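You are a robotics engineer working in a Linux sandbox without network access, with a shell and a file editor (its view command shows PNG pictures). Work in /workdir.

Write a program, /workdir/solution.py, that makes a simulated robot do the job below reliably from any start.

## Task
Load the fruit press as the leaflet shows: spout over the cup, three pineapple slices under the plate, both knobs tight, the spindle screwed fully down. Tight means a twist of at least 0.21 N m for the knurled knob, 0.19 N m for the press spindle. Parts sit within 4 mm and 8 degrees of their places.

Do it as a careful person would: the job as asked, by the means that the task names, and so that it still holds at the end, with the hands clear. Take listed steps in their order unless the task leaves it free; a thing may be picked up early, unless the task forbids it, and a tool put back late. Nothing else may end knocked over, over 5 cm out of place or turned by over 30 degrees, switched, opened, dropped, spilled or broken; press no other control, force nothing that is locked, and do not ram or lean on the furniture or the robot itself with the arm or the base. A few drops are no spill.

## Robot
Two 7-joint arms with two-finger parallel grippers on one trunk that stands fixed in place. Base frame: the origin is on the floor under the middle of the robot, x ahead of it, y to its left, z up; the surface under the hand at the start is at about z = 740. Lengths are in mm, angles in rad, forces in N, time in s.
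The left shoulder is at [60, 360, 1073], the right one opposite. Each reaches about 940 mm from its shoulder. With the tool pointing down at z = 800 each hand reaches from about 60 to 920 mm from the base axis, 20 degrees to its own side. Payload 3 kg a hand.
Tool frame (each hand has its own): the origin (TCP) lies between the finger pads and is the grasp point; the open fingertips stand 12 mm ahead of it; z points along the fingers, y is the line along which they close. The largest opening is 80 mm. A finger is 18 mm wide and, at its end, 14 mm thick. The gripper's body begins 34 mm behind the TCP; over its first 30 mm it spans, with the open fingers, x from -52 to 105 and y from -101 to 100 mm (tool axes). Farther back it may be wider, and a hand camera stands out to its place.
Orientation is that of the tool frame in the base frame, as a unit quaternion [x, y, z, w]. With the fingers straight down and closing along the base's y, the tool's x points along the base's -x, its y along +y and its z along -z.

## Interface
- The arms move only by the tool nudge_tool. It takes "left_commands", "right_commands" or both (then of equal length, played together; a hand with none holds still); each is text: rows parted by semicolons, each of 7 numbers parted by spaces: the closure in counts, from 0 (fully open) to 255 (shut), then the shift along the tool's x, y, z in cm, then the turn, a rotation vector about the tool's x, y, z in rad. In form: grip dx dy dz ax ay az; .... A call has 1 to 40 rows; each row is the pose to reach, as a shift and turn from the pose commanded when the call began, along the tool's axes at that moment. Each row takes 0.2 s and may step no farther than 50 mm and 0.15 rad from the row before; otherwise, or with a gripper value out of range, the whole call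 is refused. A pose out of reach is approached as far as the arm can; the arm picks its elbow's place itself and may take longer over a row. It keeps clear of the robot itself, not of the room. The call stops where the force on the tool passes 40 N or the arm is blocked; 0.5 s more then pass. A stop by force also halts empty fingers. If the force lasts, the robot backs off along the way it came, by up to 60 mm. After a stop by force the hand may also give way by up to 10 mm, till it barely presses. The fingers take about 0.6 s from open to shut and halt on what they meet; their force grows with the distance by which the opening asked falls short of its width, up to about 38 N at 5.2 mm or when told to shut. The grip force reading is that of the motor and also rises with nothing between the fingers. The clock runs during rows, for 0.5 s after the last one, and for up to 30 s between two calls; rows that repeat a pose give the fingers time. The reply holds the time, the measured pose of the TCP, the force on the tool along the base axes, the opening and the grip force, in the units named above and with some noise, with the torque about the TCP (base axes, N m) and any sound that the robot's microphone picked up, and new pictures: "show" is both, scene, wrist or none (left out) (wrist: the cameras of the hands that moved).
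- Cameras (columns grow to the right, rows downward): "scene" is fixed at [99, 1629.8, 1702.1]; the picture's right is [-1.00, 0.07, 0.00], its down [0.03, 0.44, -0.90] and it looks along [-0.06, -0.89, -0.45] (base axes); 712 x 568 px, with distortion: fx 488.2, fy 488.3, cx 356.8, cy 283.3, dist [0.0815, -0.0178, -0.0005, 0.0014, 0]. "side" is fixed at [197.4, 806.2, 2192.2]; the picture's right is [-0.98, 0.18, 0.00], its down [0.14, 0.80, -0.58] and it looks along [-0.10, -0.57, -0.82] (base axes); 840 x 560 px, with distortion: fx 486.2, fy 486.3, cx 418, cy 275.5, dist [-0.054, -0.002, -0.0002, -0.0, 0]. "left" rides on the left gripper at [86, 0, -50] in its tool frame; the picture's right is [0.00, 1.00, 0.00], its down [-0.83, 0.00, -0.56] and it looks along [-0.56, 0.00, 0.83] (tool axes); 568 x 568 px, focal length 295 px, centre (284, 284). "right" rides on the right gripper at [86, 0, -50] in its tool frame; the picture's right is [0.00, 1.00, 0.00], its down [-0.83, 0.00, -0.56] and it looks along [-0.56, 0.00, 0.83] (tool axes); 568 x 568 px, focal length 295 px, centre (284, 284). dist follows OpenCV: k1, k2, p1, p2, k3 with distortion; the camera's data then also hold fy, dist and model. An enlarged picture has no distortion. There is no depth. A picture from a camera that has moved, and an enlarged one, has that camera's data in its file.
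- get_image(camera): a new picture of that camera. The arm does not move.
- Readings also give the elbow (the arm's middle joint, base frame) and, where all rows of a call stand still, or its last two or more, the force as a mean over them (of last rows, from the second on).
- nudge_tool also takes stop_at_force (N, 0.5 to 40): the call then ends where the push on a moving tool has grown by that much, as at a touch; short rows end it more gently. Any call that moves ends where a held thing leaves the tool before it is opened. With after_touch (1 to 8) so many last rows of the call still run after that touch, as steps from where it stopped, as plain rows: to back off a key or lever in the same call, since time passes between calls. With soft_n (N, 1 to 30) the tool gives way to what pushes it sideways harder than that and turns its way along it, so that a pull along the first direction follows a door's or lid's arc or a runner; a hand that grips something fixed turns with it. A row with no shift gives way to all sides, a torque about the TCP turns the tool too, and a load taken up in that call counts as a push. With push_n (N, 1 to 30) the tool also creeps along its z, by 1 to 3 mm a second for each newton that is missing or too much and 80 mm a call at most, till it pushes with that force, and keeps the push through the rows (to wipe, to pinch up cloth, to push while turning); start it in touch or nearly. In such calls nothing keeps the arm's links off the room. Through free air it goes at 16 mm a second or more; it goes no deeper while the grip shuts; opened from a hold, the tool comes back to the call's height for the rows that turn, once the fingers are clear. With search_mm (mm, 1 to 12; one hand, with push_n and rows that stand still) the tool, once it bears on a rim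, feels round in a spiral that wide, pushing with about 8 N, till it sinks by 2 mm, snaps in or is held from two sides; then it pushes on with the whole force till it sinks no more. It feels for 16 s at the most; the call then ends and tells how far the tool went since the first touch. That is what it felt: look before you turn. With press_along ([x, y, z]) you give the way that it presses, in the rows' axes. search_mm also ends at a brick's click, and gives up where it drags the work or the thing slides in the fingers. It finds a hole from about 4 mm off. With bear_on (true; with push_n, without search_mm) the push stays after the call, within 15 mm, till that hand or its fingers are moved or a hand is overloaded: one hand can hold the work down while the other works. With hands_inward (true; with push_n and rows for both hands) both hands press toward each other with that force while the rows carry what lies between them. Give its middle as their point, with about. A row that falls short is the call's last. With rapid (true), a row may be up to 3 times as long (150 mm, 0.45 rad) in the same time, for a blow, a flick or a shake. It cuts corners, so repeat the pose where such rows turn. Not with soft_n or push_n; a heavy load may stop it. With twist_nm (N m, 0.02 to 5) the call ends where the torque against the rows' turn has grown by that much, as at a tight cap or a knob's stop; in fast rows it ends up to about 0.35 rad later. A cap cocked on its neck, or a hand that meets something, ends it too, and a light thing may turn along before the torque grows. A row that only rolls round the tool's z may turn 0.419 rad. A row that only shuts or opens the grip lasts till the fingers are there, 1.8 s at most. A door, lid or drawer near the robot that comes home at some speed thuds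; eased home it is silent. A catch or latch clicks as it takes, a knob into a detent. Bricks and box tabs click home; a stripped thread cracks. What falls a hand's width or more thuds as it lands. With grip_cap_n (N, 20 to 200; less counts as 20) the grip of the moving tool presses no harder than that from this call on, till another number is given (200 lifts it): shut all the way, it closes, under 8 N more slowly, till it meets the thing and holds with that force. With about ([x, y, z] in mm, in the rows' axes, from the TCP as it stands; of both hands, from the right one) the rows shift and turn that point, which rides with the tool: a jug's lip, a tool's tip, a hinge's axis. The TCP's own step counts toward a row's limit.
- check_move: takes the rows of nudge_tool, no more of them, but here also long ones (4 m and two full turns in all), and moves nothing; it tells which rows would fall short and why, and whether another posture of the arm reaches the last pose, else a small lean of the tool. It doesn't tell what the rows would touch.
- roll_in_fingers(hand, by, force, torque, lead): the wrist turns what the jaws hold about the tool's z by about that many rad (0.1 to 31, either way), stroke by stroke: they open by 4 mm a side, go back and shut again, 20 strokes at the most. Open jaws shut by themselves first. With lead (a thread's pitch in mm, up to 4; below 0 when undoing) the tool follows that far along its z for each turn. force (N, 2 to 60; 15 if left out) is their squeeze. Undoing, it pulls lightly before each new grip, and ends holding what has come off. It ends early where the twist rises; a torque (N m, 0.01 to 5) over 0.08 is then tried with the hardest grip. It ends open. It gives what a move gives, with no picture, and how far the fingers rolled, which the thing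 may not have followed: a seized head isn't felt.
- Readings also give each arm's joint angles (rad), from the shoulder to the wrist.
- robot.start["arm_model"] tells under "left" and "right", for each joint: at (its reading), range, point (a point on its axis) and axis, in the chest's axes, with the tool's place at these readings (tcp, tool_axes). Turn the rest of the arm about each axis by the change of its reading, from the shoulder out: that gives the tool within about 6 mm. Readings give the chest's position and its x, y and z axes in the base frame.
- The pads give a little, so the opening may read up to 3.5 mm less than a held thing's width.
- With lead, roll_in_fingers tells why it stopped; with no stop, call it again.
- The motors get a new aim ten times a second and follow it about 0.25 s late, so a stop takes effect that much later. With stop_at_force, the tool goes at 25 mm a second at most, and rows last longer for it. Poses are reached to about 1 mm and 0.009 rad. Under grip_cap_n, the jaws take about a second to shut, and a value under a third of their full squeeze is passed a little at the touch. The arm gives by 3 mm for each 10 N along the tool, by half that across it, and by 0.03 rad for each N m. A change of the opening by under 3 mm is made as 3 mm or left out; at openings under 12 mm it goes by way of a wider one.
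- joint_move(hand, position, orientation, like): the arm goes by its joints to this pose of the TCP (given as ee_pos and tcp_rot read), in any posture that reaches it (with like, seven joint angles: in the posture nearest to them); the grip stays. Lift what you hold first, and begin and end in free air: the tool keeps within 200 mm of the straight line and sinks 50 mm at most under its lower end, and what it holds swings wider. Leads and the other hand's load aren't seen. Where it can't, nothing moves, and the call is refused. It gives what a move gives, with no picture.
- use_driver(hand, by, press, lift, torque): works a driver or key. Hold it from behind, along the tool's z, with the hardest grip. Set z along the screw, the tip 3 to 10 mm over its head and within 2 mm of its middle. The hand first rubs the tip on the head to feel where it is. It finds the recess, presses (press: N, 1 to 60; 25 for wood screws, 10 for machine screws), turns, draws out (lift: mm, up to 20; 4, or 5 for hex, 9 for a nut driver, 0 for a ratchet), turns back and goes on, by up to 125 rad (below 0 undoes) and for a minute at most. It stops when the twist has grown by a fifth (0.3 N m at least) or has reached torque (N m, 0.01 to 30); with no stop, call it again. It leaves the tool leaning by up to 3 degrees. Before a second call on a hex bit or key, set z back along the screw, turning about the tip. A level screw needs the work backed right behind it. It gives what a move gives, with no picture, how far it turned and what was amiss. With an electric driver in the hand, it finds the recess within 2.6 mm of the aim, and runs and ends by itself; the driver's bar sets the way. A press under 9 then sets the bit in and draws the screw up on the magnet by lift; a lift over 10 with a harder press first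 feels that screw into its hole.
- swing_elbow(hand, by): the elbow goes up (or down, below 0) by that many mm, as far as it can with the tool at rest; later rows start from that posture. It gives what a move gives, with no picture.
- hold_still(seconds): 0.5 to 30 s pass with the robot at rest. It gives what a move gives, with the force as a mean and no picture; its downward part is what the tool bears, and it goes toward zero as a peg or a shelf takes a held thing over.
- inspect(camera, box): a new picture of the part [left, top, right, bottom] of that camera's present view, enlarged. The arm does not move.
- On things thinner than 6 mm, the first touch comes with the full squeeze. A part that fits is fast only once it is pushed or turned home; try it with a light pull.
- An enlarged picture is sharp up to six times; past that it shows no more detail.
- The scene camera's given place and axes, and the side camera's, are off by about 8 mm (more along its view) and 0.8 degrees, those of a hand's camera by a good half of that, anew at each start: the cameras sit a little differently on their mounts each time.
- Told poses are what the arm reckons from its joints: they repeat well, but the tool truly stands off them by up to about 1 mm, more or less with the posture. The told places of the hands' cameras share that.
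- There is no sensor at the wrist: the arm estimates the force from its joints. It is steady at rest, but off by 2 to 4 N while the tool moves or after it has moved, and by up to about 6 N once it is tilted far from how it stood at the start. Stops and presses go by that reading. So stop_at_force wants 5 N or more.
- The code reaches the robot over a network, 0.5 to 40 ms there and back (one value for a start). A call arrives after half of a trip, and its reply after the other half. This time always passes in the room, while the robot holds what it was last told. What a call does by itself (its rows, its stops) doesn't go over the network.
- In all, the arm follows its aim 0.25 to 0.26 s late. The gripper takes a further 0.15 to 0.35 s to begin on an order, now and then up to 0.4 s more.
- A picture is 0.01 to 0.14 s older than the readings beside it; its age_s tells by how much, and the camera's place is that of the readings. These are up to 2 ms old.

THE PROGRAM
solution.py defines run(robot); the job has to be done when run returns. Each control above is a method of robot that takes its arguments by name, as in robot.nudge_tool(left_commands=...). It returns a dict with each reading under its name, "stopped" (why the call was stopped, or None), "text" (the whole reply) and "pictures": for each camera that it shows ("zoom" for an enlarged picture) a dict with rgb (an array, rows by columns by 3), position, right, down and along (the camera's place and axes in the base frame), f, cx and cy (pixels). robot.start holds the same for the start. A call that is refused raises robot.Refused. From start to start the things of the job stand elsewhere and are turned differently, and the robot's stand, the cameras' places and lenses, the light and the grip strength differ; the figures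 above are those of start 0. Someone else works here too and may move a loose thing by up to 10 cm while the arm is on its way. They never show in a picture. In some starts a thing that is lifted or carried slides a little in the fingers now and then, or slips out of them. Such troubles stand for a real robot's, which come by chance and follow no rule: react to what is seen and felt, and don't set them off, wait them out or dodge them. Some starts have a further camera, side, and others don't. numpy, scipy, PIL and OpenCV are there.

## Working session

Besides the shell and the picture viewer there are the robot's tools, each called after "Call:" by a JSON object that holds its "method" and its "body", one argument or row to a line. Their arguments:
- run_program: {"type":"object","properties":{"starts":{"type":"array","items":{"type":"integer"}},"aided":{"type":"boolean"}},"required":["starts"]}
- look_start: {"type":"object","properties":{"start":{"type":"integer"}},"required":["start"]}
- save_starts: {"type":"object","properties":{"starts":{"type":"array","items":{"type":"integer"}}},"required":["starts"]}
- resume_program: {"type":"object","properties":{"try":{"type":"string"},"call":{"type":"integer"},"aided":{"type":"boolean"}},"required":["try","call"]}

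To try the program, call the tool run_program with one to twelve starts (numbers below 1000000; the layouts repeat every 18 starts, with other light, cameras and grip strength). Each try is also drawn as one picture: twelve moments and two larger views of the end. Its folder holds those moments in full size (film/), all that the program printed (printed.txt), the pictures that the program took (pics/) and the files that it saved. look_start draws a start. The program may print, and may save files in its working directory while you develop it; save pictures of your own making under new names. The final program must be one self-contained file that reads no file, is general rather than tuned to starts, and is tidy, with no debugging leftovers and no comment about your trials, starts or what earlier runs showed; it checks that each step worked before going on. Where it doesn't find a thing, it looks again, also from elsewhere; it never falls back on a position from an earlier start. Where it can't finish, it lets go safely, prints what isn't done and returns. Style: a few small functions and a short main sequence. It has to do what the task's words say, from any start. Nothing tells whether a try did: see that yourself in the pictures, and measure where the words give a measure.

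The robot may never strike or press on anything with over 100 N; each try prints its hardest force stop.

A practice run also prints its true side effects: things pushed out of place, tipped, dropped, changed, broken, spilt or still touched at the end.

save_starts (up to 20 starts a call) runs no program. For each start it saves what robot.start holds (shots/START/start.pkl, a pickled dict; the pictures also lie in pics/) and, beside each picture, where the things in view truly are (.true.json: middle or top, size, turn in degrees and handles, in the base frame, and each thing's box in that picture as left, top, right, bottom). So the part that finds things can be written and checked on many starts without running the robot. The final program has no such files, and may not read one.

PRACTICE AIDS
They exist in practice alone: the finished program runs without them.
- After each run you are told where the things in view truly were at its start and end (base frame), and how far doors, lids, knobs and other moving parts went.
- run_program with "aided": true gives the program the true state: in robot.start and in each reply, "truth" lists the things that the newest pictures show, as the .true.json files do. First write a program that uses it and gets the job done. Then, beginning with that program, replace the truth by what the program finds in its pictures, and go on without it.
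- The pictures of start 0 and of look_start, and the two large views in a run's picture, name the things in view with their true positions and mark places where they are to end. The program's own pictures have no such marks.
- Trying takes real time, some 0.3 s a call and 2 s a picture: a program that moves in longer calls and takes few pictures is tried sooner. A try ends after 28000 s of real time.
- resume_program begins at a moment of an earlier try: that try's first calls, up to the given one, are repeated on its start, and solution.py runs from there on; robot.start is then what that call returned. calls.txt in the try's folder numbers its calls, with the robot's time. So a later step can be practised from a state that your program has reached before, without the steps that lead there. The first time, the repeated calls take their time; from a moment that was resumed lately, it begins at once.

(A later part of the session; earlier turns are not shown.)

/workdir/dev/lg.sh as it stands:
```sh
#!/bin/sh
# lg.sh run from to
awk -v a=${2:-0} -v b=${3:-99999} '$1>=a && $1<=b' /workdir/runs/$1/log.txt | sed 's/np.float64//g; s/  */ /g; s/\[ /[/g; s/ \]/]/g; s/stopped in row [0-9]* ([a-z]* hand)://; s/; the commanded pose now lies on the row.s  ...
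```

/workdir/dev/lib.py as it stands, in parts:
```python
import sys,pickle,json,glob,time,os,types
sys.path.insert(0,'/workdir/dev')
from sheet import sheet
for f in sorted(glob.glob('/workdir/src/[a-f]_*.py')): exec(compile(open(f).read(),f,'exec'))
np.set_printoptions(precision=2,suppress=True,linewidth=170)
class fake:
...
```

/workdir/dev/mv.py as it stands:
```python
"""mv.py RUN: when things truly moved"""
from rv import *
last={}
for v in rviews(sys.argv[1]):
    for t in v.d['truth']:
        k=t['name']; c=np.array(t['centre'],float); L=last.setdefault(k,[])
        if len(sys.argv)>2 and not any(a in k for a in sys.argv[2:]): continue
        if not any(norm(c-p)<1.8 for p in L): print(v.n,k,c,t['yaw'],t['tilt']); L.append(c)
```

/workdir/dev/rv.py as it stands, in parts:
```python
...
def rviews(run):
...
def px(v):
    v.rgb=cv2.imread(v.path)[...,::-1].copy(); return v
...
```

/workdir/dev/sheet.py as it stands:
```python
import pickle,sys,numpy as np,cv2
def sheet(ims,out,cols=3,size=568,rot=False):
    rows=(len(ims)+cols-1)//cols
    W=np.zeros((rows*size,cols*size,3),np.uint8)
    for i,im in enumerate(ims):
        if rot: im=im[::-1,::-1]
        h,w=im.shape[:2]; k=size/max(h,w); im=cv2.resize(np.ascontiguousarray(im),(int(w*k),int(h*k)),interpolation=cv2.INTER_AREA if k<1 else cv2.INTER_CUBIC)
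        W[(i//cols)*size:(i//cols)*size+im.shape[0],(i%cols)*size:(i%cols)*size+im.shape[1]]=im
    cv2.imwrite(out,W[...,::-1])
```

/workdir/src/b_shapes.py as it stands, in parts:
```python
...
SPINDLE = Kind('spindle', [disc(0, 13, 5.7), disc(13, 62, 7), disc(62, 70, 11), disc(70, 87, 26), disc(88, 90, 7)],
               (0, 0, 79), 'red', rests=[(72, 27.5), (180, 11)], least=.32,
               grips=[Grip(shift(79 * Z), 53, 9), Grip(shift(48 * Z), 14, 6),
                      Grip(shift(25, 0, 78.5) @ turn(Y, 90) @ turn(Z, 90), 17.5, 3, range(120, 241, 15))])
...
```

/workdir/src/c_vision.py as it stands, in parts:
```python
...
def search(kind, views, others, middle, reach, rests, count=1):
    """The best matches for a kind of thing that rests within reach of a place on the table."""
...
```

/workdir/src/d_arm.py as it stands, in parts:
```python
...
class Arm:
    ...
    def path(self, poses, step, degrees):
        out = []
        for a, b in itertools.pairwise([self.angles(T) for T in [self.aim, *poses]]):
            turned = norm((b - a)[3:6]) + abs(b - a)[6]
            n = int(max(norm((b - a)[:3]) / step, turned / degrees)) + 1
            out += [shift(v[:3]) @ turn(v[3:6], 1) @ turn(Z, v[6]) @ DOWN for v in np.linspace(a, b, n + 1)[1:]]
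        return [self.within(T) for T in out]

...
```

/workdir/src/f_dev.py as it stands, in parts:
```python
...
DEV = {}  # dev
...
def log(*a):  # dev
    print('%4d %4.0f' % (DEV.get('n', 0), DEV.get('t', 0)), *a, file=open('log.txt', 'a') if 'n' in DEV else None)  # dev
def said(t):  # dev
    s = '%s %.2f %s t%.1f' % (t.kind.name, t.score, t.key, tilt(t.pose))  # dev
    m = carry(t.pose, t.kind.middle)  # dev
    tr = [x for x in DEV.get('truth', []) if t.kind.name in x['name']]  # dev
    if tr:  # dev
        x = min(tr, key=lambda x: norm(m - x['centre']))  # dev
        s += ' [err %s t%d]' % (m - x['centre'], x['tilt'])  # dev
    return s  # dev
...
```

```bash
cd /workdir; cp solution.py dev/sol_020.py
W=200 dev/lg.sh 020_start16 85 150; awk '$1>=98 && $1<=116' runs/020_start16/trace.txt | sed 's/  */ /g' | cut -c1-190
```

```text
 87 151 track frame 0.67 [752.5 -55.5 796.] t0.2 [err [-0.3 -1. -0.8] t0] moved [-0.6 -1.2 0.5] scores [0.67]
 87 151 track cup 0.99 [661. -51.9 771.8] t0.0 [err [-0. -0.9 -0.1] t0] moved [0.2 -1. 0.2] scores [0.89, 0.99]
 87 151 seat cup [0.8 0.3 0.] 0.0
 87 151 INSTALL pan
 95 164 track pan 0.76 [762. 157.7 755.1] t0.3 [err [0.9 0.7 -0.] t0] moved [0.4 0.9 2.] scores [0.76]
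 95 164 seat pan [-213.4 -0.9 -52.] 2.8
 96 168 unwind left [0.712, -0.941, -0.812, 2.595, -0.644, 1.356, 0.312]
 97 170 unwound [-0.145, -0.632, -0.103, 2.642, -0.068, 1.127, -0.201]
 99 170 plan left cost 3.8 room 5 w 21 pick [698. 157.7 759.7 0. -20. 0. 0.1] put [688.6 -52.4 812.8 -1. -20. 0. -2.8] 3
 103 176 sight pan 0.70 [761.5 157.9 754.8] t0.0 [err [0.4 0.9 -0.2] t0] moved [-0.5 0.2 -0.2]
 106 181 stop left  FORCE [697.7 157.5 785.9] of [697.5 157.9 759.7] w 31.0
 107 182 stop left  FORCE [698. 157.8 785.5] of [697.5 157.9 759.7] w 31.0
 107 182 RETRY pan something is in the way
 116 194 track pan 0.77 [762.3 157.1 754.1] t0.7 [err [0.2 -0. -0.9] t0] moved [0.8 -0.8 -0.7] scores [0.77]
 116 194 seat pan [-212.8 -0.5 -52.9] 3.1
 118 194 plan left cost 3.8 room 5 w 21 pick [698.3 156.7 759.7 0.1 -20. 0. 0.3] put [688.6 -52.4 812.8 -1. -20. 0. -2.8] 3
 122 201 sight pan 0.71 [761.8 157.4 754.6] t0.0 [err [-0.2 0.4 -0.4] t0] moved [-0.5 0.4 0.5]
 125 207 stop left  FORCE [698.5 157.7 786.] of [697.8 157.4 759.7] w 31.0
 126 208 stop left  FORCE [698.1 158. 785.2] of [697.8 157.4 759.7] w 31.0
 126 208 RETRY pan something is in the way
 135 218 track pan 0.77 [762.2 157.5 754.9] t0.2 [err [0.1 0.4 -0.1] t0] moved [0.3 0. 0.3] scores [0.77]
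 135 218 seat pan [-213.1 -0.6 -52.1] 3.0
 137 218 plan left cost 3.8 room 5 w 21 pick [698.2 157.2 759.7 0.1 -20. 0. 0.2] put [688.6 -52.4 812.8 -1. -20. 0. -2.8] 3
 141 222 sight pan 0.70 [762. 157.7 754.7] t0.0 [err [-0.1 0.7 -0.3] t0] moved [-0.2 0.2 -0.2]
 144 227 stop left  FORCE [698.9 157.4 786.4] of [698. 157.7 759.7] w 31.0
 145 228 stop left  FORCE [698.1 157.3 785.5] of [698. 157.7 759.7] w 31.0
 145 228 RETRY pan something is in the way
100 left [698. 190.2 838.3 0.1 -19.7 0. 0.3] [0.194, 0.581, 0.042, 2.005, -0.428, 0.241, 0.632] 80.0 [-0.2, -1.7, 0.7] miss 0.6
102 left [698.2 126.4 838.1 0.1 -19.7 0. 0.3] [0.316, 0.621, 0.021, 1.922, -0.429, 0.298, 0.73] 80.0 [-1.2, -1.3, 1.8] miss 0.9
104 left [698.6 125.9 838.4 0.2 -20. 0. 0.3] [0.323, 0.623, 0.014, 1.922, -0.435, 0.291, 0.737] 31.0 [-2.2, -1.6, 1.9] miss 0.6
105 left [697.3 158.4 838.1 -0. -20. 0. -0.1] [0.264, 0.599, 0.023, 1.972, -0.431, 0.255, 0.679] 31.0 [-0.9, -1.4, 0.8] miss 0.7
106 left [697.7 157.5 785.9 0.1 -20. 0. -0.1] [0.307, 0.719, -0.031, 1.929, -0.452, 0.178, 0.717] 31.0 [0.5, -2.1, 0.4] miss 26.2
107 left [698. 157.8 785.5 0.5 -20. 0. 0. ] [0.321, 0.721, -0.045, 1.925, -0.454, 0.18, 0.726] 31.0 [0.1, -2.7, 2.4] miss 25.8
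108 left [697.9 157.8 785.9 0.3 -20. 0. 0.1] [0.314, 0.719, -0.04, 1.929, -0.45, 0.176, 0.724] 38.0 [-0.8, -2.4, 2.2] miss 0.4
109 left [697.2 158. 830.6 0. -20.3 0. 0.1] [0.283, 0.614, 0.002, 1.97, -0.426, 0.239, 0.684] 38.0 [-0.6, -2.1, -1.0] miss 0.8
111 left [697.2 158. 830.5 0. -20.3 0. 0.1] [0.283, 0.614, 0.002, 1.97, -0.426, 0.239, 0.684] 79.6 [-0.7, -2.3, -0.5] miss 0.6
112 left [749.1 180.6 897.4 -9.1 -5.1 0. -59.9] [-0.182, 0.702, 0.489, 1.637, -0.244, 0.757, -0.691] 79.6 [-0.4, -1.0, 0.1] miss 1.2
115 left [ 740. 145.6 898.2 4.8 -8.7 0. -150.1] [-0.182, 0.754, 0.627, 1.595, -0.712, 0.895, -1.883] 79.6 [-0.2, -1.9, -0.3] miss 0.5
```

```bash
cd /workdir && for s in 8 9 13 29; do echo == $s; W=175 dev/lg.sh 020_start$s | grep -B5 -A6 RETRY; done
```

```text
== 8
 341 508 INSTALL knob
 347 517 track knob 0.70 [721.9 -190. 752.7] t8.8 [err [1.3 0.9 -1.7] t13] moved [0.2 -0.5 2.5] scores [0.7, 0.7]
 347 517 seat knob [208.1 92.1 -173.] 8.8
 349 517 plan right cost 0.7 room 8 w 29 pick [721.9 -190. 754.6 2.7 -0.5 0. 22.3] put [630.4 18.2 927.6 9.7 -2.6 0. 74.8] 3
 353 523 sight knob 0.75 [722.2 -190.4 752.4] t8.8 [err [1.7 0.6 -2.] t13] moved [0.4 -0.4 -0.3]
 356 532 RETRY knob something is in the way
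 365 543 track knob 0.74 [721.5 -190.2 752.6] t11.6 [err [0.8 0.7 -1.8] t13] moved [-0.7 0.1 0.2] scores [0.74, 0.74]
 365 543 seat knob [208.3 91.8 -173.1] 11.6
 367 543 plan right cost 0.9 room 8 w 29 pick [721.6 -190.2 755. 2.3 2.3 0. 22.3] put [630.3 18.1 928.1 9.7 -2.6 0. 74.8] 2
 371 550 sight knob 0.74 [721.5 -190.6 753.4] t11.6 [err [0.8 0.3 -1.] t13] moved [-0. -0.3 0.8]
 375 560 grip 29.3
 381 567 hold same 0.64 best 0.61 moved [0.2 0. -0. 0.1 1. -0.] bias [-0.2 0.1 -0.7] w 29.3 knob 0.74 [600.1 26.9 960.9] t0.2 [err [0.1 -0.1 -0.6] t2]
== 9
 499 1081 plan right cost 8.7 room 8 w 53 pick [698.7 -331.1 782.1 -12. 16.4 0. 36.2] put [632.6 -153.8 971.7 43.1 -25.3 0. 59.6] 4
 503 1086 sight spindle 0.49 [698.8 -331.3 778.1] t70.3 [err [2. 0.8 -0.4] t72] moved [0.1 -0.2 -0.2]
 507 1096 grip 53.4
 513 1104 hold same 0.36 best 0.39 moved [-0.5 0.1 0.8 0.2 -0.4 -0.] bias [-1.8 2. 1.6] w 53.1 spindle 0.44 [606.6 -134.5 1006.2] t0.2 [err [-0.5 -0.6 1.2] t2]
 513 1104 track frame 0.29 [634.6 -143.5 796.3] t4.0 [err [2.2 9.9 0.6] t0] moved [0.2 7.3 0.4] scores [0.29, 0.06]
 513 1104 RETRY spindle the press is not where it was
 518 1114 plan right cost 2.0 room 8 w 53 pick [604.7 -138.1 1007.3 43. -25.1 0. 59.6] put [386.1 -72.1 774. -19.1 11. 0. 60.] 1
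 520 1118 hold same 0.41 best 0.48 moved [-0.6 0.1 1. 0.2 -0.8 -0.] bias [-1.7 2. 1.6] w 53.1 spindle 0.44 [386.6 -71.7 798.9] t71.8 [err [0.4 1.4 0.3] t74]
 530 1132 track frame 0.68 [634.3 -150.4 795.7] t0.0 [err [0.6 -0.3 -1.] t0] moved [-0.1 0.4 -0.2] scores [0.68]
 537 1146 track spindle 0.52 [388.5 -75.6 767.7] t72.1 [err [1.2 1.1 0.3] t72] moved [2.1 -3.9 -1.8] scores [0.44, 0.52]
 537 1146 seat spindle [-74.2 -246. -202.5] 72.1
 539 1146 plan right cost 7.1 room 8 w 53 pick [388.5 -75.6 767.7 -35.6 22.5 0. 57.7] put [634.3 -150.4 970.2 25.9 -15.1 0. 59.9] 2
== 13
 287 421 seat plate [295.1 -122.9 -113.4] 0.0
 289 421 plan right cost 0.0 room 8 w 21 pick [484. -289. 763.3 0. 0. 0. 52.3] put [638.7 -9.2 876.7 0. 0. 0. 83.7] 2
 293 425 sight plate 0.87 [484.1 -288.8 745.3] t0.0 [err [0.1 0.2 1.3] t0] moved [0. 0.2 0.1]
 297 432 grip 20.3
 299 433 stop right  the held thing left the tool; the commanded pose is now the measured one [483.8 -288.3 791.8] of [484.2 -288.7 803.4] w 0.0
 299 433 RETRY plate  the held thing left the tool; the commanded pose is now the measured one
 309 444 track plate 0.89 [483.4 -288.5 745.1] t0.4 [err [-0.6 0.4 0.1] t0] moved [-0.3 0.2 -28.3] scores [0.34, 0.89]
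 315 451 track plate 0.89 [483.7 -288.8 745.4] t0.1 [err [-0.3 0.2 0.4] t0] moved [0.4 -0.2 0.3] scores [0.89]
 315 451 seat plate [294.9 -123.2 -113.3] 0.0
 317 451 plan right cost 0.0 room 8 w 21 pick [483.7 -288.8 763.4 0. 0. 0. 56.2] put [638.7 -9.2 876.7 0. 0. 0. 83.7] 2
 321 455 sight plate 0.86 [483.4 -288.5 744.9] t0.0 [err [-0.6 0.5 -0.1] t0] moved [-0.3 0.3 -0.6]
 325 462 grip 20.6
--
 556 1122 hold same 0.13 best 0.33 moved [-1.4 0.1 1.2 0.2 7.2 -0.1] bias [-1.5 2.4 4.] w 53.4 spindle 0.45 [607.4 -6.3 1007.3] t0.0 [err [0.4 7.7 1.3] t13]
 559 1126 stop right  FORCE [638.6 -10.8 992.4] of [638.5 -10.8 969.1] w 53.4
 560 1127 stop right  FORCE [638.7 -10.7 992.4] of [638.5 -10.8 969.1] w 53.4
 561 1135 search time: 1134.6
 561 1135 put short 16.2 off [-0.2 -3.8]
 562 1136 RETRY spindle it doesn't go in
 564 1138 plan right cost 1.5 room 8 w 53 pick [637.7 -14.9 1031.1 56. -5.6 0. 83.5] put [405.6 -83.3 771.2 -12.7 7.6 0. 59.9] 1
 566 1143 hold same 0.31 best 0.40 moved [0.2 0.2 0.1 -0.1 3.7 0.1] bias [-1.1 2.6 4.] w 53.1 spindle 0.45 [406.6 -81.7 799.4] t71.8 [err [2.4 4.3 -5.2] t81]
 576 1155 track spindle 0.52 [403.5 -86.3 767.6] t72.5 [err [0.2 1.6 0.4] t72] moved [-3. -4.7 -1.9] scores [0.52]
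 576 1155 seat spindle [102.8 -224.9 -203.5] 72.5
 578 1155 plan right cost 7.1 room 8 w 53 pick [403.5 -86.3 767.6 -36.8 21.4 0. 59.8] put [638.5 -9.4 971.2 29.8 -3.4 0. 83.5] 2
 582 1161 sight spindle 0.51 [403.6 -86.4 766.] t72.5 [err [0.3 1.5 -1.2] t72] moved [0.1 -0.1 -1.7]
== 29
 416 606 seat knob [211.5 29.6 -163.5] 0.0
 418 606 plan right cost 3.5 room 8 w 29 pick [785.7 -249.2 765.1 8.7 -5. 0. 60.1] put [752.1 -38.3 928.7 7.2 -6.9 0. 46.1] 12
 422 610 sight knob 0.79 [785.4 -249.3 762.6] t0.0 [err [-0.6 -0.3 0.1] t0] moved [-0.3 -0.1 0.2]
 426 620 grip 29.4
 429 624 stop right  the held thing left the tool; the commanded pose is now the measured one [785.5 -249.6 946.9] of [775.5 -60.2 963.7] w 0.0
 429 624 RETRY knob  the held thing left the tool; the commanded pose is now the measured one
 439 635 track knob 0.82 [786.1 -247.9 762.5] t0.8 [err [-1. 0.1 -0.] t0] moved [0.6 1.9 -181.9] scores [0.07, 0.82]
 445 644 track knob 0.80 [786.6 -248. 761.7] t1.1 [err [-0.3 -0. -0.8] t0] moved [0.6 -0.1 -0.7] scores [0.8, 0.8]
 445 644 seat knob [210.3 30.6 -164.2] 0.0
 447 644 plan right cost 3.5 room 8 w 29 pick [786.6 -248. 765.1 8.4 -5.4 0. 57.2] put [752.1 -38.3 929.4 7.2 -6.9 0. 46.1] 11
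 451 650 sight knob 0.80 [786.4 -248.2 761.8] t0.0 [err [-0.6 -0.2 -0.7] t0] moved [-0.3 -0.1 0.1]
 455 662 grip 29.1
--
 557 1139 plan right cost 12.4 room 8 w 53 pick [775.3 -499.3 767.8 25.6 -3.5 0. -63.2] put [753.1 -106.8 970.2 43.8 -24.1 0. 61.2] 3
 561 1145 sight spindle 0.49 [773.7 -498.4 769.4] t72.4 [err [1.7 -3. -2.9] t80] moved [-1.7 0.8 2.]
 565 1152 grip 53.0
 571 1162 hold same 0.35 best 0.39 moved [-1.5 -0.2 1.8 -0.1 4.5 0.] bias [-2. 2.5 4.3] w 53.0 spindle 0.41 [725.6 -91.1 1006.3] t0.1 [err [1.6 2.9 2.3] t9]
 571 1162 track frame 0.31 [755. -102.6 795.6] t2.9 [err [2.4 4.9 -0.2] t0] moved [1.9 3.3 -0.] scores [0.31, 0.12]
 571 1162 RETRY spindle the press is not where it was
 573 1167 plan right cost 2.4 room 8 w 53 pick [725.5 -91.4 1005.9 43.8 -24. 0. 61.3] put [476.2 -71.9 770.3 -13.8 21.5 0. 67.4] 1
 575 1172 hold same 0.43 best 0.42 moved [-1.4 -0.2 1.8 0.1 3.9 -0.1] bias [-2. 2.5 4.3] w 53.0 spindle 0.41 [476.2 -72.5 800.1] t71.8 [err [0.1 3.5 -2.6] t80]
 585 1186 track frame 0.67 [753.4 -106.1 795.5] t0.1 [err [-0.2 0.3 -1.2] t0] moved [0.3 -0.2 -0.1] scores [0.67]
 592 1198 track spindle 0.45 [469.7 -77. 767.8] t73.0 [err [-2.4 1.8 0.8] t72] moved [-6.6 -4.6 -2.3] scores [0.45]
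 592 1198 seat spindle [-34.7 -283.2 -202.3] 73.0
 595 1204 plan right cost 7.2 room 8 w 53 pick [469.7 -77. 767.8 -37.4 21.3 0. 60.3] put [753.4 -106.1 970. 26.3 -14.5 0. 61.1] 2
```

```bash
cd /workdir && OMP_NUM_THREADS=1 python3 dev/mv.py 020_start16 sleeve cup; dev/lg.sh 020_start16 | grep stop | grep -v FORCE | cut -c1-220; grep -E '^[0-9]+ time|left_contact' runs/020_start16/texts.txt | paste - - | cut -c1-80 | tr '\n' ';'; echo; awk '$1>=350 && $1<=358' runs/020_start8/trace.txt | sed 's/  */ /g' | cut -c1-190; W=170 dev/lg.sh 020_start13 520 556
```

```text
5 juice cup [766. 381. 760.] 159.0 0
5 perforated sleeve [745. 278. 779.] 14.0 0
63 perforated sleeve [694. 263. 779.] 16.0 0
73 juice cup [678. -23. 855.] 169.0 0
75 juice cup [643. -76. 854.] 169.0 0
84 juice cup [661. -51. 772.] 169.0 0
189 perforated sleeve [696. 263. 779.] 16.0 0
 163 248 stop left  the force on the tool passed its limit at 40 N (the readings are from after the stop); the commanded pose is now the measured one [698.7 158.1 785.9] 
 182 268 stop left  the force on the tool passed its limit at 40 N (the readings are from after the stop); the commanded pose is now the measured one [697.9 157.2 785.9] 
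 221 312 stop left  the force on the tool passed its limit at 40 N (the readings are from after the stop); the commanded pose is now the measured one [697.9 157.2 786.] o
 278 374 stop left  the force on the tool passed its limit at 40 N (the readings are from after the stop); the commanded pose is now the measured one [698.1 157.1 786.1] 
106 time: 181.3	left_contact_force: [0.5, -2.1, 0.4];107 time: 182.4	left_contact_force: [0.1, -2.7, 2.4];125 time: 206.6	left_contact_force: [-2.0, -1.5, 1.2];126 time: 207.7	left_contact_force: [-1.0, -2.2, -0.1];144 time: 227.1	left_contact_force: [-1.8, -1.3, 0.7];145 time: 228.2	left_contact_force: [-1.4, -1.1, 1.4];163 time: 248.2	left_contact_force: [-0.2, -1.3, 0.7];164 time: 249.3	left_contact_force: [-0.7, -1.4, 0.1];182 time: 268.2	left_contact_force: [-0.7, -2.0, 1.6];183 time: 269.3	left_contact_force: [-0.6, -1.9, 1.0];202 time: 290.8	left_contact_force: [-1.4, -0.6, 0.8];203 time: 291.9	left_contact_force: [-0.1, -1.3, 0.2];221 time: 312.1	left_contact_force: [-1.1, -1.6, 0.7];222 time: 313.2	left_contact_force: [-3.6, -0.9, 7.5];240 time: 332.7	left_contact_force: [-0.8, -1.0, 2.9];241 time: 333.8	left_contact_force: [-1.1, -2.5, -0.5];259 time: 353.4	left_contact_force: [0.2, -1.2, 1.0];260 time: 354.6	left_contact_force: [-0.6, -1.4, 2.0];278 time: 373.9	left_contact_force: [0.1, -2.5, -0.4];279 time: 374.9	left_contact_force: [0.5, -2.7, -0.4];
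350 right [ 734.2 -219.7 893.8 2.7 -0.6 0. 22.4] [0.265, 0.618, -0.079, 1.655, 0.117, 0.855, -0.265] 80.2 [-1.1, 1.0, -0.1] miss 0.2
352 right [ 710. -160.2 893.9 2.7 -0.6 0. 22.4] [0.344, 0.59, -0.061, 1.702, 0.101, 0.831, -0.166] 80.2 [-0.2, 0.0, -0.9] miss 0.3
354 right [ 710.1 -160.5 893.9 2.7 -0.6 0. 22.4] [0.344, 0.59, -0.061, 1.702, 0.101, 0.831, -0.166] 44.8 [-0.3, -0.1, -1.0] miss 0.3
355 right [ 722.3 -190.6 893.5 2.7 -0.6 0. 22.4] [0.3, 0.602, -0.066, 1.682, 0.106, 0.841, -0.216] 44.8 [-1.9, -0.4, -2.4] miss 0.5
356 right [ 722.8 -190. 758.4 2.9 -0.8 0. 22.4] [0.298, 0.859, -0.058, 1.628, 0.147, 0.635, -0.248] 44.8 [-0.8, 1.0, 0.1] miss 3.8
357 right [ 723.3 -189.4 758. 2.8 -0.6 0. 22.4] [0.297, 0.862, -0.058, 1.623, 0.148, 0.641, -0.248] 52.1 [-0.8, -0.2, -0.2] miss 0.9
358 right [ 722.1 -190.3 800. 2.7 -0.3 0. 22.4] [0.3, 0.771, -0.063, 1.66, 0.138, 0.7, -0.239] 52.1 [-1.2, -1.0, -2.2] miss 3.4
 520 1048 track spindle 0.45 [751.6 -208.1 767.8] t72.8 [err [4.4 1.3 -4.3] t80] moved [0.4 -0.2 -0.] scores [0.42, 0.45]
 520 1048 seat spindle [184.7 134.7 -203.4] 72.8
 522 1048 plan right cost 15.2 room 8 w 53 pick [751.6 -208.1 767.8 3.1 22.6 0. -7.7] put [638.5 -9.4 971.2 49.7 -5.6 0. 83.5] 3
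 526 1056 sight spindle 0.46 [751.1 -207.9 769.1] t72.8 [err [3.9 1.4 -2.9] t80] moved [-0.5 0.1 1.4]
 530 1062 grip 53.4
 536 1072 hold same 0.23 best 0.27 moved [-0.8 -0.2 0.8 0.7 1.9 -0.2] bias [-1.5 2.4 4.] w 53.4 spindle 0.45 [606.1 -5.5 1007.1] t0.2 [err [-1. 3.4 3.1] t8]
 539 1076 stop right  FORCE [638.9 -8.6 993.1] of [638.6 -9.1 969.9] w 53.4
 540 1078 stop right  FORCE [638.8 -8.6 993.1] of [638.6 -9.1 969.9] w 53.4
 541 1095 search time: 1095.0
 541 1095 put short 21.9 off [-0.1 -1.9]
 546 1100 hold same 0.29 best 0.33 moved [-1.5 -0. 1.5 0.4 4.2 -0.2] bias [-1.6 2.3 4.] w 53.4 spindle 0.45 [607. -5.9 1007.4] t0.2 [err [-0.1 4.1 2.4] t8]
 549 1104 stop right  FORCE [638.8 -9. 992.5] of [638.6 -9.1 969.9] w 53.4
 550 1105 stop right  FORCE [638.8 -9. 992.5] of [638.6 -9.1 969.9] w 53.4
 551 1117 search time: 1117.1
 551 1117 put short 14.9 off [0.3 -2.9]
 556 1122 hold same 0.13 best 0.33 moved [-1.4 0.1 1.2 0.2 7.2 -0.1] bias [-1.5 2.4 4.] w 53.4 spindle 0.45 [607.4 -6.3 1007.3] t0.0 [err [0.4 7.7 1.3] t13]
```

```bash
cd /workdir && cat > /tmp/t2.py <<'E'
import sys; sys.path.insert(0,'/workdir/dev')
from rb import *
for run in sorted(glob.glob('/workdir/runs/0[12][790]_start*')):
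  run=os.path.basename(run)
  if run[:3] not in('017','019','020'): continue
  ns=[int(l.split()[0]) for l in open(f'/workdir/runs/{run}/log.txt') if 'track spindle' in l]
  if not ns: continue
  V=rviews(run); W=[px(v) for v in V if v.n<=ns[0]][-2:]; th=W[-1].things; t,=[x for x in th if x.kind is SPINDLE]; oth=[x for x in th if x is not t]; DEV['truth']=W[-1].d['truth']
  out=[]
  for rest in (65,27.5),(72,27.5),(79.5,27):
    f=search(SPINDLE,W,oth,t.key*[1,1,0]+W[-1].d['table']*Z,20,[rest])
    out.append(said(f[0])[8:].replace('err','') if f else '-')
  print(run[1:3],run[9:],' | '.join(' '.join(o.split()[:1]+o.split(']',1)[1].split()) if o!='-' else o for o in out),flush=True)
E
sed -i 's/precision=2/precision=1/' dev/lib.py; OMP_NUM_THREADS=1 timeout 560 python3 /tmp/t2.py
```

```text
17 0 0.38 t67.4 [ [ 0.5 -1.9 -0.8] t69] | 0.44 t69.3 [ [ 0.6 -1.5 0.3] t69] | 0.34 t77.0 [ [-1.1 1.1 4.3] t69]
17 1 0.47 t64.4 [ [-0.5 -0.2 -2.5] t67] | 0.46 t69.5 [ [0.4 0.1 0.2] t67] | 0.34 t78.5 [ [ 4.5 -2.9 6. ] t67]
17 14 0.35 t65.1 [ [ 3.6 -2.6 -3. ] t70] | 0.46 t70.3 [ [ 0.7 -0.8 0.1] t70] | 0.39 t77.2 [ [-0.9 1.7 4.4] t70]
17 4 0.35 t67.1 [ [ 0.3 3.7 -2.8] t72] | 0.47 t72.1 [ [ 0.1 1.8 -0.8] t72] | 0.40 t77.7 [ [-0.4 0.2 1.3] t72]
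17 7 0.57 t63.6 [ [-0.4 -1. -0.3] t65] | 0.44 t69.9 [ [-1.2 4.1 3.4] t65] | 0.39 t76.5 [ [2.4 1. 6.9] t65]
19 10 0.40 t66.6 [ [-1. 4.5 -4.3] t72] | 0.42 t71.4 [ [-1.1 2.8 -2. ] t72] | 0.27 t79.0 [ [ 3.4 -0.6 3. ] t72]
19 11 0.29 t67.4 [ [ 2.9 -6.8 -6.4] t80] | 0.39 t71.5 [ [ 2.6 -5. -4. ] t80] | 0.54 t79.3 [ [ 1. -1.5 -0.1] t80]
19 15 0.41 t65.0 [ [-0.7 -3.6 -3.5] t72] | 0.48 t71.0 [ [-0.6 -0.5 0.3] t72] | 0.42 t77.4 [ [ 1.7 -0.6 3.3] t72]
19 17 0.53 t63.7 [ [0.4 1.8 0.2] t65] | 0.30 t73.0 [ [ 3.4 -2.2 2.5] t65] | 0.28 t77.7 [ [-5.4 -3.8 5.9] t65]
19 2 0.34 t65.5 [ [ 9.2 3.2 -8.2] t80] | 0.48 t72.6 [ [ 4.7 2.4 -5.3] t80] | 0.47 t79.0 [ [ 2.4 -0.6 -1.3] t80]
19 3 0.46 t64.8 [ [-4.7 -1.8 -3.9] t72] | 0.40 t72.2 [ [-2.3 0.9 -0.3] t72] | 0.43 t78.6 [ [-0.1 -0.3 3.9] t72]
19 5 0.39 t65.7 [ [-2.6 -2.9 -3.4] t72] | 0.46 t72.0 [ [-0.3 -1.2 1.3] t72] | 0.40 t78.9 [ [ 0.6 -0.3 5.5] t72]
20 12 0.36 t66.2 [ [ 3.9 -0.2 -3.7] t72] | 0.46 t72.0 [ [ 1.3 0.1 -0.5] t72] | 0.32 t78.9 [ [-2.1 -0.4 2.5] t72]
20 13 0.39 t67.6 [ [ 7.2 -1.1 -6.4] t80] | 0.45 t72.8 [ [ 4.4 1.3 -4.3] t80] | 0.50 t79.7 [ [1.8 0.3 0.2] t80]
20 24 0.34 t64.6 [ [1.5 2.5 3.1] t65] | 0.35 t71.1 [ [ 0.2 -1.4 5.6] t65] | 0.32 t79.1 [ [ 3.5 -5.2 10.1] t65]
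20 28 0.42 t65.6 [ [-0.2 4.7 -3.8] t72] | 0.45 t71.9 [ [ 0.7 2.1 -0.6] t72] | 0.32 t79.0 [ [ 5. -0. 3.] t72]
20 29 0.37 t67.8 [ [ 6.7 -5.3 -8.3] t80] | 0.41 t72.4 [ [ 3.6 -3.7 -4.9] t80] | 0.45 t78.3 [ [ 0.4 -2.5 -2. ] t80]
20 8 0.43 t66.4 [ [ 1.4 -1.5 -1.5] t68] | 0.43 t70.0 [ [-0.4 -1.1 1. ] t68] | 0.26 t78.4 [ [-4.7 3.2 5.1] t68]
20 9 0.34 t64.4 [ [ 4.6 2.3 -3.1] t72] | 0.43 t70.6 [ [ 3. 0.2 -0.4] t72] | 0.34 t76.9 [ [ 0.8 -2.4 3.2] t72]
```

```bash
cd /workdir && cat build.sh && wc -l src/*.py && cat src/a_head.py src/b_shapes.py
```

```text
#!/bin/sh
# build.sh [final]
cd /workdir
if [ "$1" = final ]; then cat src/[a-e]_*.py | grep -v '# dev$' > solution.py; else cat src/[a-f]_*.py > solution.py; fi
python3 -c "import solution" && wc -l solution.py
   78 src/a_head.py
  147 src/b_shapes.py
  307 src/c_vision.py
  143 src/d_arm.py
  558 src/e_job.py
   39 src/f_dev.py
 1272 total
"""Load the fruit press: cup, pan, sleeve, three slices, plate, crossbar, two knobs, spindle.

Lengths are in mm, poses are 4 x 4 matrices in the base frame. Every thing is modelled as a few
prisms, which serve both to fit it to the hand cameras' pictures and to keep the hands off it.
"""
import contextlib
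import functools
import itertools
from collections import namedtuple

import cv2
import numpy as np
from scipy.optimize import least_squares
from scipy.spatial.transform import Rotation

X, Y, Z = np.eye(3)
DOWN = np.diag([-1., 1, -1, 1])             # fingers down, camera on the robot's side
CAMERA = np.array([86., 0, -50])            # the hand camera's nominal place in the tool frame


class Failed(Exception):
    """A step that can't be done."""


class Retry(Exception):
    """A step that went wrong and is worth another try."""


# ---------------------------------------------------------------- poses

def shift(*xyz):
    T = np.eye(4)
    T[:3, 3] = np.hstack(xyz)
    return T


def turn(axis, degrees):
    T = np.eye(4)
    T[:3, :3] = Rotation.from_rotvec(np.multiply(axis, degrees), degrees=True).as_matrix()
    return T


def rotvec(T):
    return Rotation.from_matrix(T[:3, :3]).as_rotvec(degrees=True)


def carry(T, points):
    return points @ T[:3, :3].T + T[:3, 3]


def unit(v):
    return v / (norm(v, axis=-1, keepdims=True) + 1e-12)


def swing(a, b):
    """The smallest turn that takes direction a to direction b, as a rotation vector."""
    return unit(np.cross(a, b) + 1e-9 * X) * np.degrees(np.arccos(np.clip(a @ b, -1, 1)))


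def tilt(T):
    return norm(swing(Z, T[:3, 2]))


def bearing(v):
    return np.degrees(np.arctan2(v[1], v[0]))


def at_height(T, z):
    return shift(0, 0, z - T[2, 3]) @ T


def level(T, point=np.zeros(3)):
    """The pose set upright by a turn about a point of its own."""
    pivot = carry(T, point)
    return shift(pivot) @ turn(swing(T[:3, 2], Z), 1) @ shift(-pivot) @ T


inv, norm = np.linalg.inv, np.linalg.norm


# ---------------------------------------------------------------- shapes

class Prism:
    """The hull of some circles (x, y, radius), from height low to high; flat ones are mere outlines."""

    def __init__(self, low, high, *circles, bore=0):
        ring = np.exp(2j * np.pi * (np.arange(40) + .5) / 40)
        spots = np.concatenate([x + 1j * y + r * ring for x, y, r in circles])
        corners = spots[cv2.convexHull(np.float32(np.c_[spots.real, spots.imag]), returnPoints=False)[:, 0]]
        sides = np.roll(corners, -1) - corners
        self.low, self.high, self.circles, self.bore = low, high, circles, bore
        self.corners = np.c_[corners.real, corners.imag, 0 * sides.real]
        self.normals = np.r_[unit(np.c_[sides.imag, -sides.real, 0 * sides.real]), [Z, -Z]]
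        self.limits = np.r_[(self.normals[:-2] * self.corners).sum(1), high, -low]
        run = np.r_[0, np.cumsum(abs(sides))]
        line = np.interp(np.linspace(0, run[-1], int(5 * run[-1] ** .5), False), run, np.r_[corners, corners[0]])
        ahead = (np.roll(line, -1) - np.roll(line, 1)) / 2
        if bore:
            line, ahead = np.r_[line, bore * line / abs(line)], np.r_[ahead, ahead]
        self.points = np.vstack([np.c_[line.real, line.imag, 0 * line.real + z] for z in {low, high}])
        self.tangents = np.vstack([np.c_[ahead.real, ahead.imag, 0 * line.real] for z in {low, high}])

    def placed(self, T):
        """A copy at the upright pose T; only one that stays on the axis keeps its bore."""
        circles = [(*carry(T, np.array([x, y, 0]))[:2], r) for x, y, r in self.circles]
        return Prism(self.low + T[2, 3], self.high + T[2, 3], *circles, bore=self.bore * (norm(T[:2, 3]) < 5))

    def sides(self, eye):
        """Points on the two upright lines of the silhouette, each with its tangent."""
        facing = self.normals[:-2] @ eye > self.limits[:-2]
        heights, step = np.linspace(self.low, self.high, int(3 * (self.high - self.low) ** .5), False, True)
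        points = (self.corners[facing != np.roll(facing, 1), None] + np.outer(heights + step / 2, Z)).reshape(-1, 3)
        return np.c_[points, 0 * points + step * Z]

    def entry(self, starts, ways, margin):
        """How far the rays run till they meet the prism, grown by the margin."""
        rate = ways @ self.normals.T + 1e-9
        t = (self.limits + margin - starts @ self.normals.T) / rate
        near, far = np.where(rate < 0, t, 0).max(1), np.where(rate > 0, t, np.inf).min(1)
        met = near < far
        if self.bore:
            met &= np.max([np.hypot(*(starts + d[:, None] * ways).T[:2]) for d in (near, far)], 0) > self.bore - margin
        return np.where(met, near, np.inf)


def disc(low, high, radius, x=0, y=0, bore=0):
    return Prism(low, high, (x, y, radius), bore=bore)


def block(low, high, xs, ys, radius=.5):
    inner = lambda a, b: (min(a, b) + radius, max(a, b) - radius)
    return Prism(low, high, *[(x, y, radius) for x in inner(*xs) for y in inner(*ys)])


# Where the fingers shut (along that pose's y), on what width, how much higher they may, and from which sides.
Grip = namedtuple('Grip', 'pose width slack ways', defaults=[range(0, 180, 15)])


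class Kind:
    """A sort of thing. Its key point has the colour and rests at the heights that `rests` gives with each
    tilt, the likely ones first; `period` is the turn after which it looks the same (0: round).
    It counts as seen from the score `least` on."""

    def __init__(self, name, prisms, key=(0, 0, 0), colour=None, period=0, rests=(), grips=(), least=.5):
        self.name, self.prisms, self.key, self.colour, self.period = name, prisms, np.array(key, float), colour, period
        self.rests, self.grips, self.least = rests or [(0, key[2])], grips, least
        self.points = np.vstack([p.points for p in prisms])
        self.tangents = np.vstack([p.tangents for p in prisms])
        self.solids = [p for p in prisms if p.high > p.low]
        self.middle = (self.points.min(0) + self.points.max(0)) / 2
        self.size = norm(self.points - self.middle, axis=1).max()


class Thing:
    def __init__(self, kind, pose):
        self.kind, self.pose, self.score, self.grip = kind, pose, 0, None

    @property
    def key(self):
        return carry(self.pose, self.kind.key)

    def settle(self):
        """Take a slight tilt for noise; a round thing gets its x axis along its tilt."""
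        if tilt(self.pose) < (7 if self.kind is KNOB else 3):
            self.pose = level(self.pose, self.kind.key)
        if not self.kind.period:
            self.pose = shift(self.pose[:3, 3]) @ turn(Z, bearing(self.pose[:3, 2])) @ turn(Y, tilt(self.pose))

    def entry(self, starts, ways, margin=0):
        starts, ways = carry(inv(self.pose), starts), np.broadcast_to(ways @ self.pose[:3, :3], starts.shape)
        near = norm(np.cross(self.kind.middle - starts, ways), axis=1) < self.kind.size + 2 * abs(margin)
        out = np.full(len(starts), np.inf)
        if near.any():
            out[near] = np.min([p.entry(starts[near], ways[near], margin) for p in self.kind.solids], 0)
        return out


def entry(things, starts, ways, margin=0):
    return np.min([np.full(len(starts), np.inf)] + [t.entry(starts, ways, margin) for t in things], 0)


BOTH = (-1, 1)
FRAME = Kind('frame', [
    Prism(0, 11, *[(s * x, y, r) for s in BOTH for x, y, r in ((90.5, -29, 4), (78.3, 44.6, 16), (65, 58.5, 16), (34, -118, 16))]),
    disc(12, 51, 47), disc(51, 55.7, 58), disc(12, 17.7, 29.5, y=-92), disc(17.7, 17.7, 26.4, y=-92),
    *[disc(56, 64, 3.5, 54 * np.cos(a), 54 * np.sin(a)) for a in np.radians([45, 135, 240, 300])],
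    *[p for s in BOTH for p in (disc(12, 23, 10, 68 * s), disc(23, 152, 7, 68 * s), disc(152, 176.5, 4, 68 * s))]],
    (0, 0, 56), 'green', 360, least=.4)
TRAY = Kind('tray', [block(0, 4, (-128, 128), (-118, 118), 14), block(10, 10, (-130, 130), (-120, 120), 14)],
            (0, 0, 4), 'red', 180)
BOARD = Kind('board', [block(0, 10, (-120, 120), (-110, 110)), block(10, 50, (-21, 21), (53, 95), 2),
                       disc(50, 50, 7.8, y=74), *[block(10, 20, (s * 35, s * 45), (-24, 24)) for s in BOTH]],
             (0, -60, 10), 'wood', 360, least=.35)
CUP = Kind('cup', [disc(0, 38, 23.6), disc(38, 40.3, 26.3, bore=23.5)], (0, 0, 20),
           rests=[(0, 20), (87, 25), (180, 20)], grips=[Grip(shift(36 * Z), 51, 8)])
PAN = Kind('pan', [disc(0, 22, 50, bore=47), disc(0, 4, 47), disc(8, 8, 29), block(0, 12.5, (-10.6, 10.6), (-78, -49))],
           (0, 0, 11), period=360, rests=[(0, 11), (180, 11)], grips=[Grip(shift(0, -64, 14) @ turn(Z, 90), 21, 4, [0])])
SLEEVE = Kind('sleeve', [disc(0, 70, 35.2, bore=32.2)], (0, 0, 35), rests=[(0, 35), (90, 35)],
              grips=[Grip(shift(64 * Z), 70, 8)])
SLICE = Kind('slice', [disc(0, 16.5, 28.3), disc(16.6, 16.6, 7.3)], (0, 0, 16.5), 'yellow',
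             grips=[Grip(shift(20 * Z), 54, 3)])
PLATE = Kind('plate', [disc(0, 4, 31), disc(5, 22, 11)], (0, 0, 4),
             rests=[(0, 4), (11, 10), (138, 21), (180, 18)], grips=[Grip(shift(22 * Z), 21, 4)])
BAR = Kind('crossbar', [Prism(0, 13.8, (70, 0, 14), (-76.7, 6.7, 7.3), (-76.7, -6.7, 7.3)),
                        disc(14, 19.8, 13.5, bore=9.1), *[disc(14, 14, 4.7, 68 * s) for s in BOTH]],
           (36, 0, 14), 'green', 360, [(0, 24), (0, 14)], [Grip(shift(14 * Z), 28, 5, [0])])
KNOB = Kind('knob', [disc(0, 7, 9), disc(7, 17.2, 14.6), disc(18, 18, 4.1), disc(0, 0, 4.1)], (0, 0, 12.5), 'dark',
            rests=[(0, 12.5), (53, 14.5), (90, 14.5), (180, 5.5)], least=.45,
            grips=[Grip(shift(13 * Z), 29, 11)])
SPINDLE = Kind('spindle', [disc(0, 13, 5.7), disc(13, 62, 7), disc(62, 70, 11), disc(70, 87, 26), disc(88, 90, 7)],
               (0, 0, 79), 'red', rests=[(72, 27.5), (180, 11)], least=.32,
               grips=[Grip(shift(79 * Z), 53, 9), Grip(shift(48 * Z), 14, 6),
                      Grip(shift(25, 0, 78.5) @ turn(Y, 90) @ turn(Z, 90), 17.5, 3, range(120, 241, 15))])

BODY = Kind('gripper', [block(-60, -34, (-24, 24), (-101, 101)), block(-112, -60, (-32, 32), (-103, 103)),
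                        block(-81, -45, (-52, -30), (-17, 17)), block(-82, -49, (75, 111), (-14, 14)),
                        block(-100, -68, (30, 80), (-8, 8)), block(-160, -118, (-35, 35), (-93, -40)), disc(-280, -112, 50)])
WRIST = Kind('wrist', [disc(-65, 65, 70)])


@functools.cache
def hand(width):
    fingers = [block(low, high, (-x, x), (s * (width / 2 + inner), s * (width / 2 + outer))) for s in BOTH
               for low, high, x, inner, outer in ((-6, 12, 9, 0, 14), (-15, -6, 10, 5, 21), (-34, -15, 11, 12, 31))]
    return Kind('hand', fingers + [block(-45, -34, (-21, 21), (-100, 100))])
```

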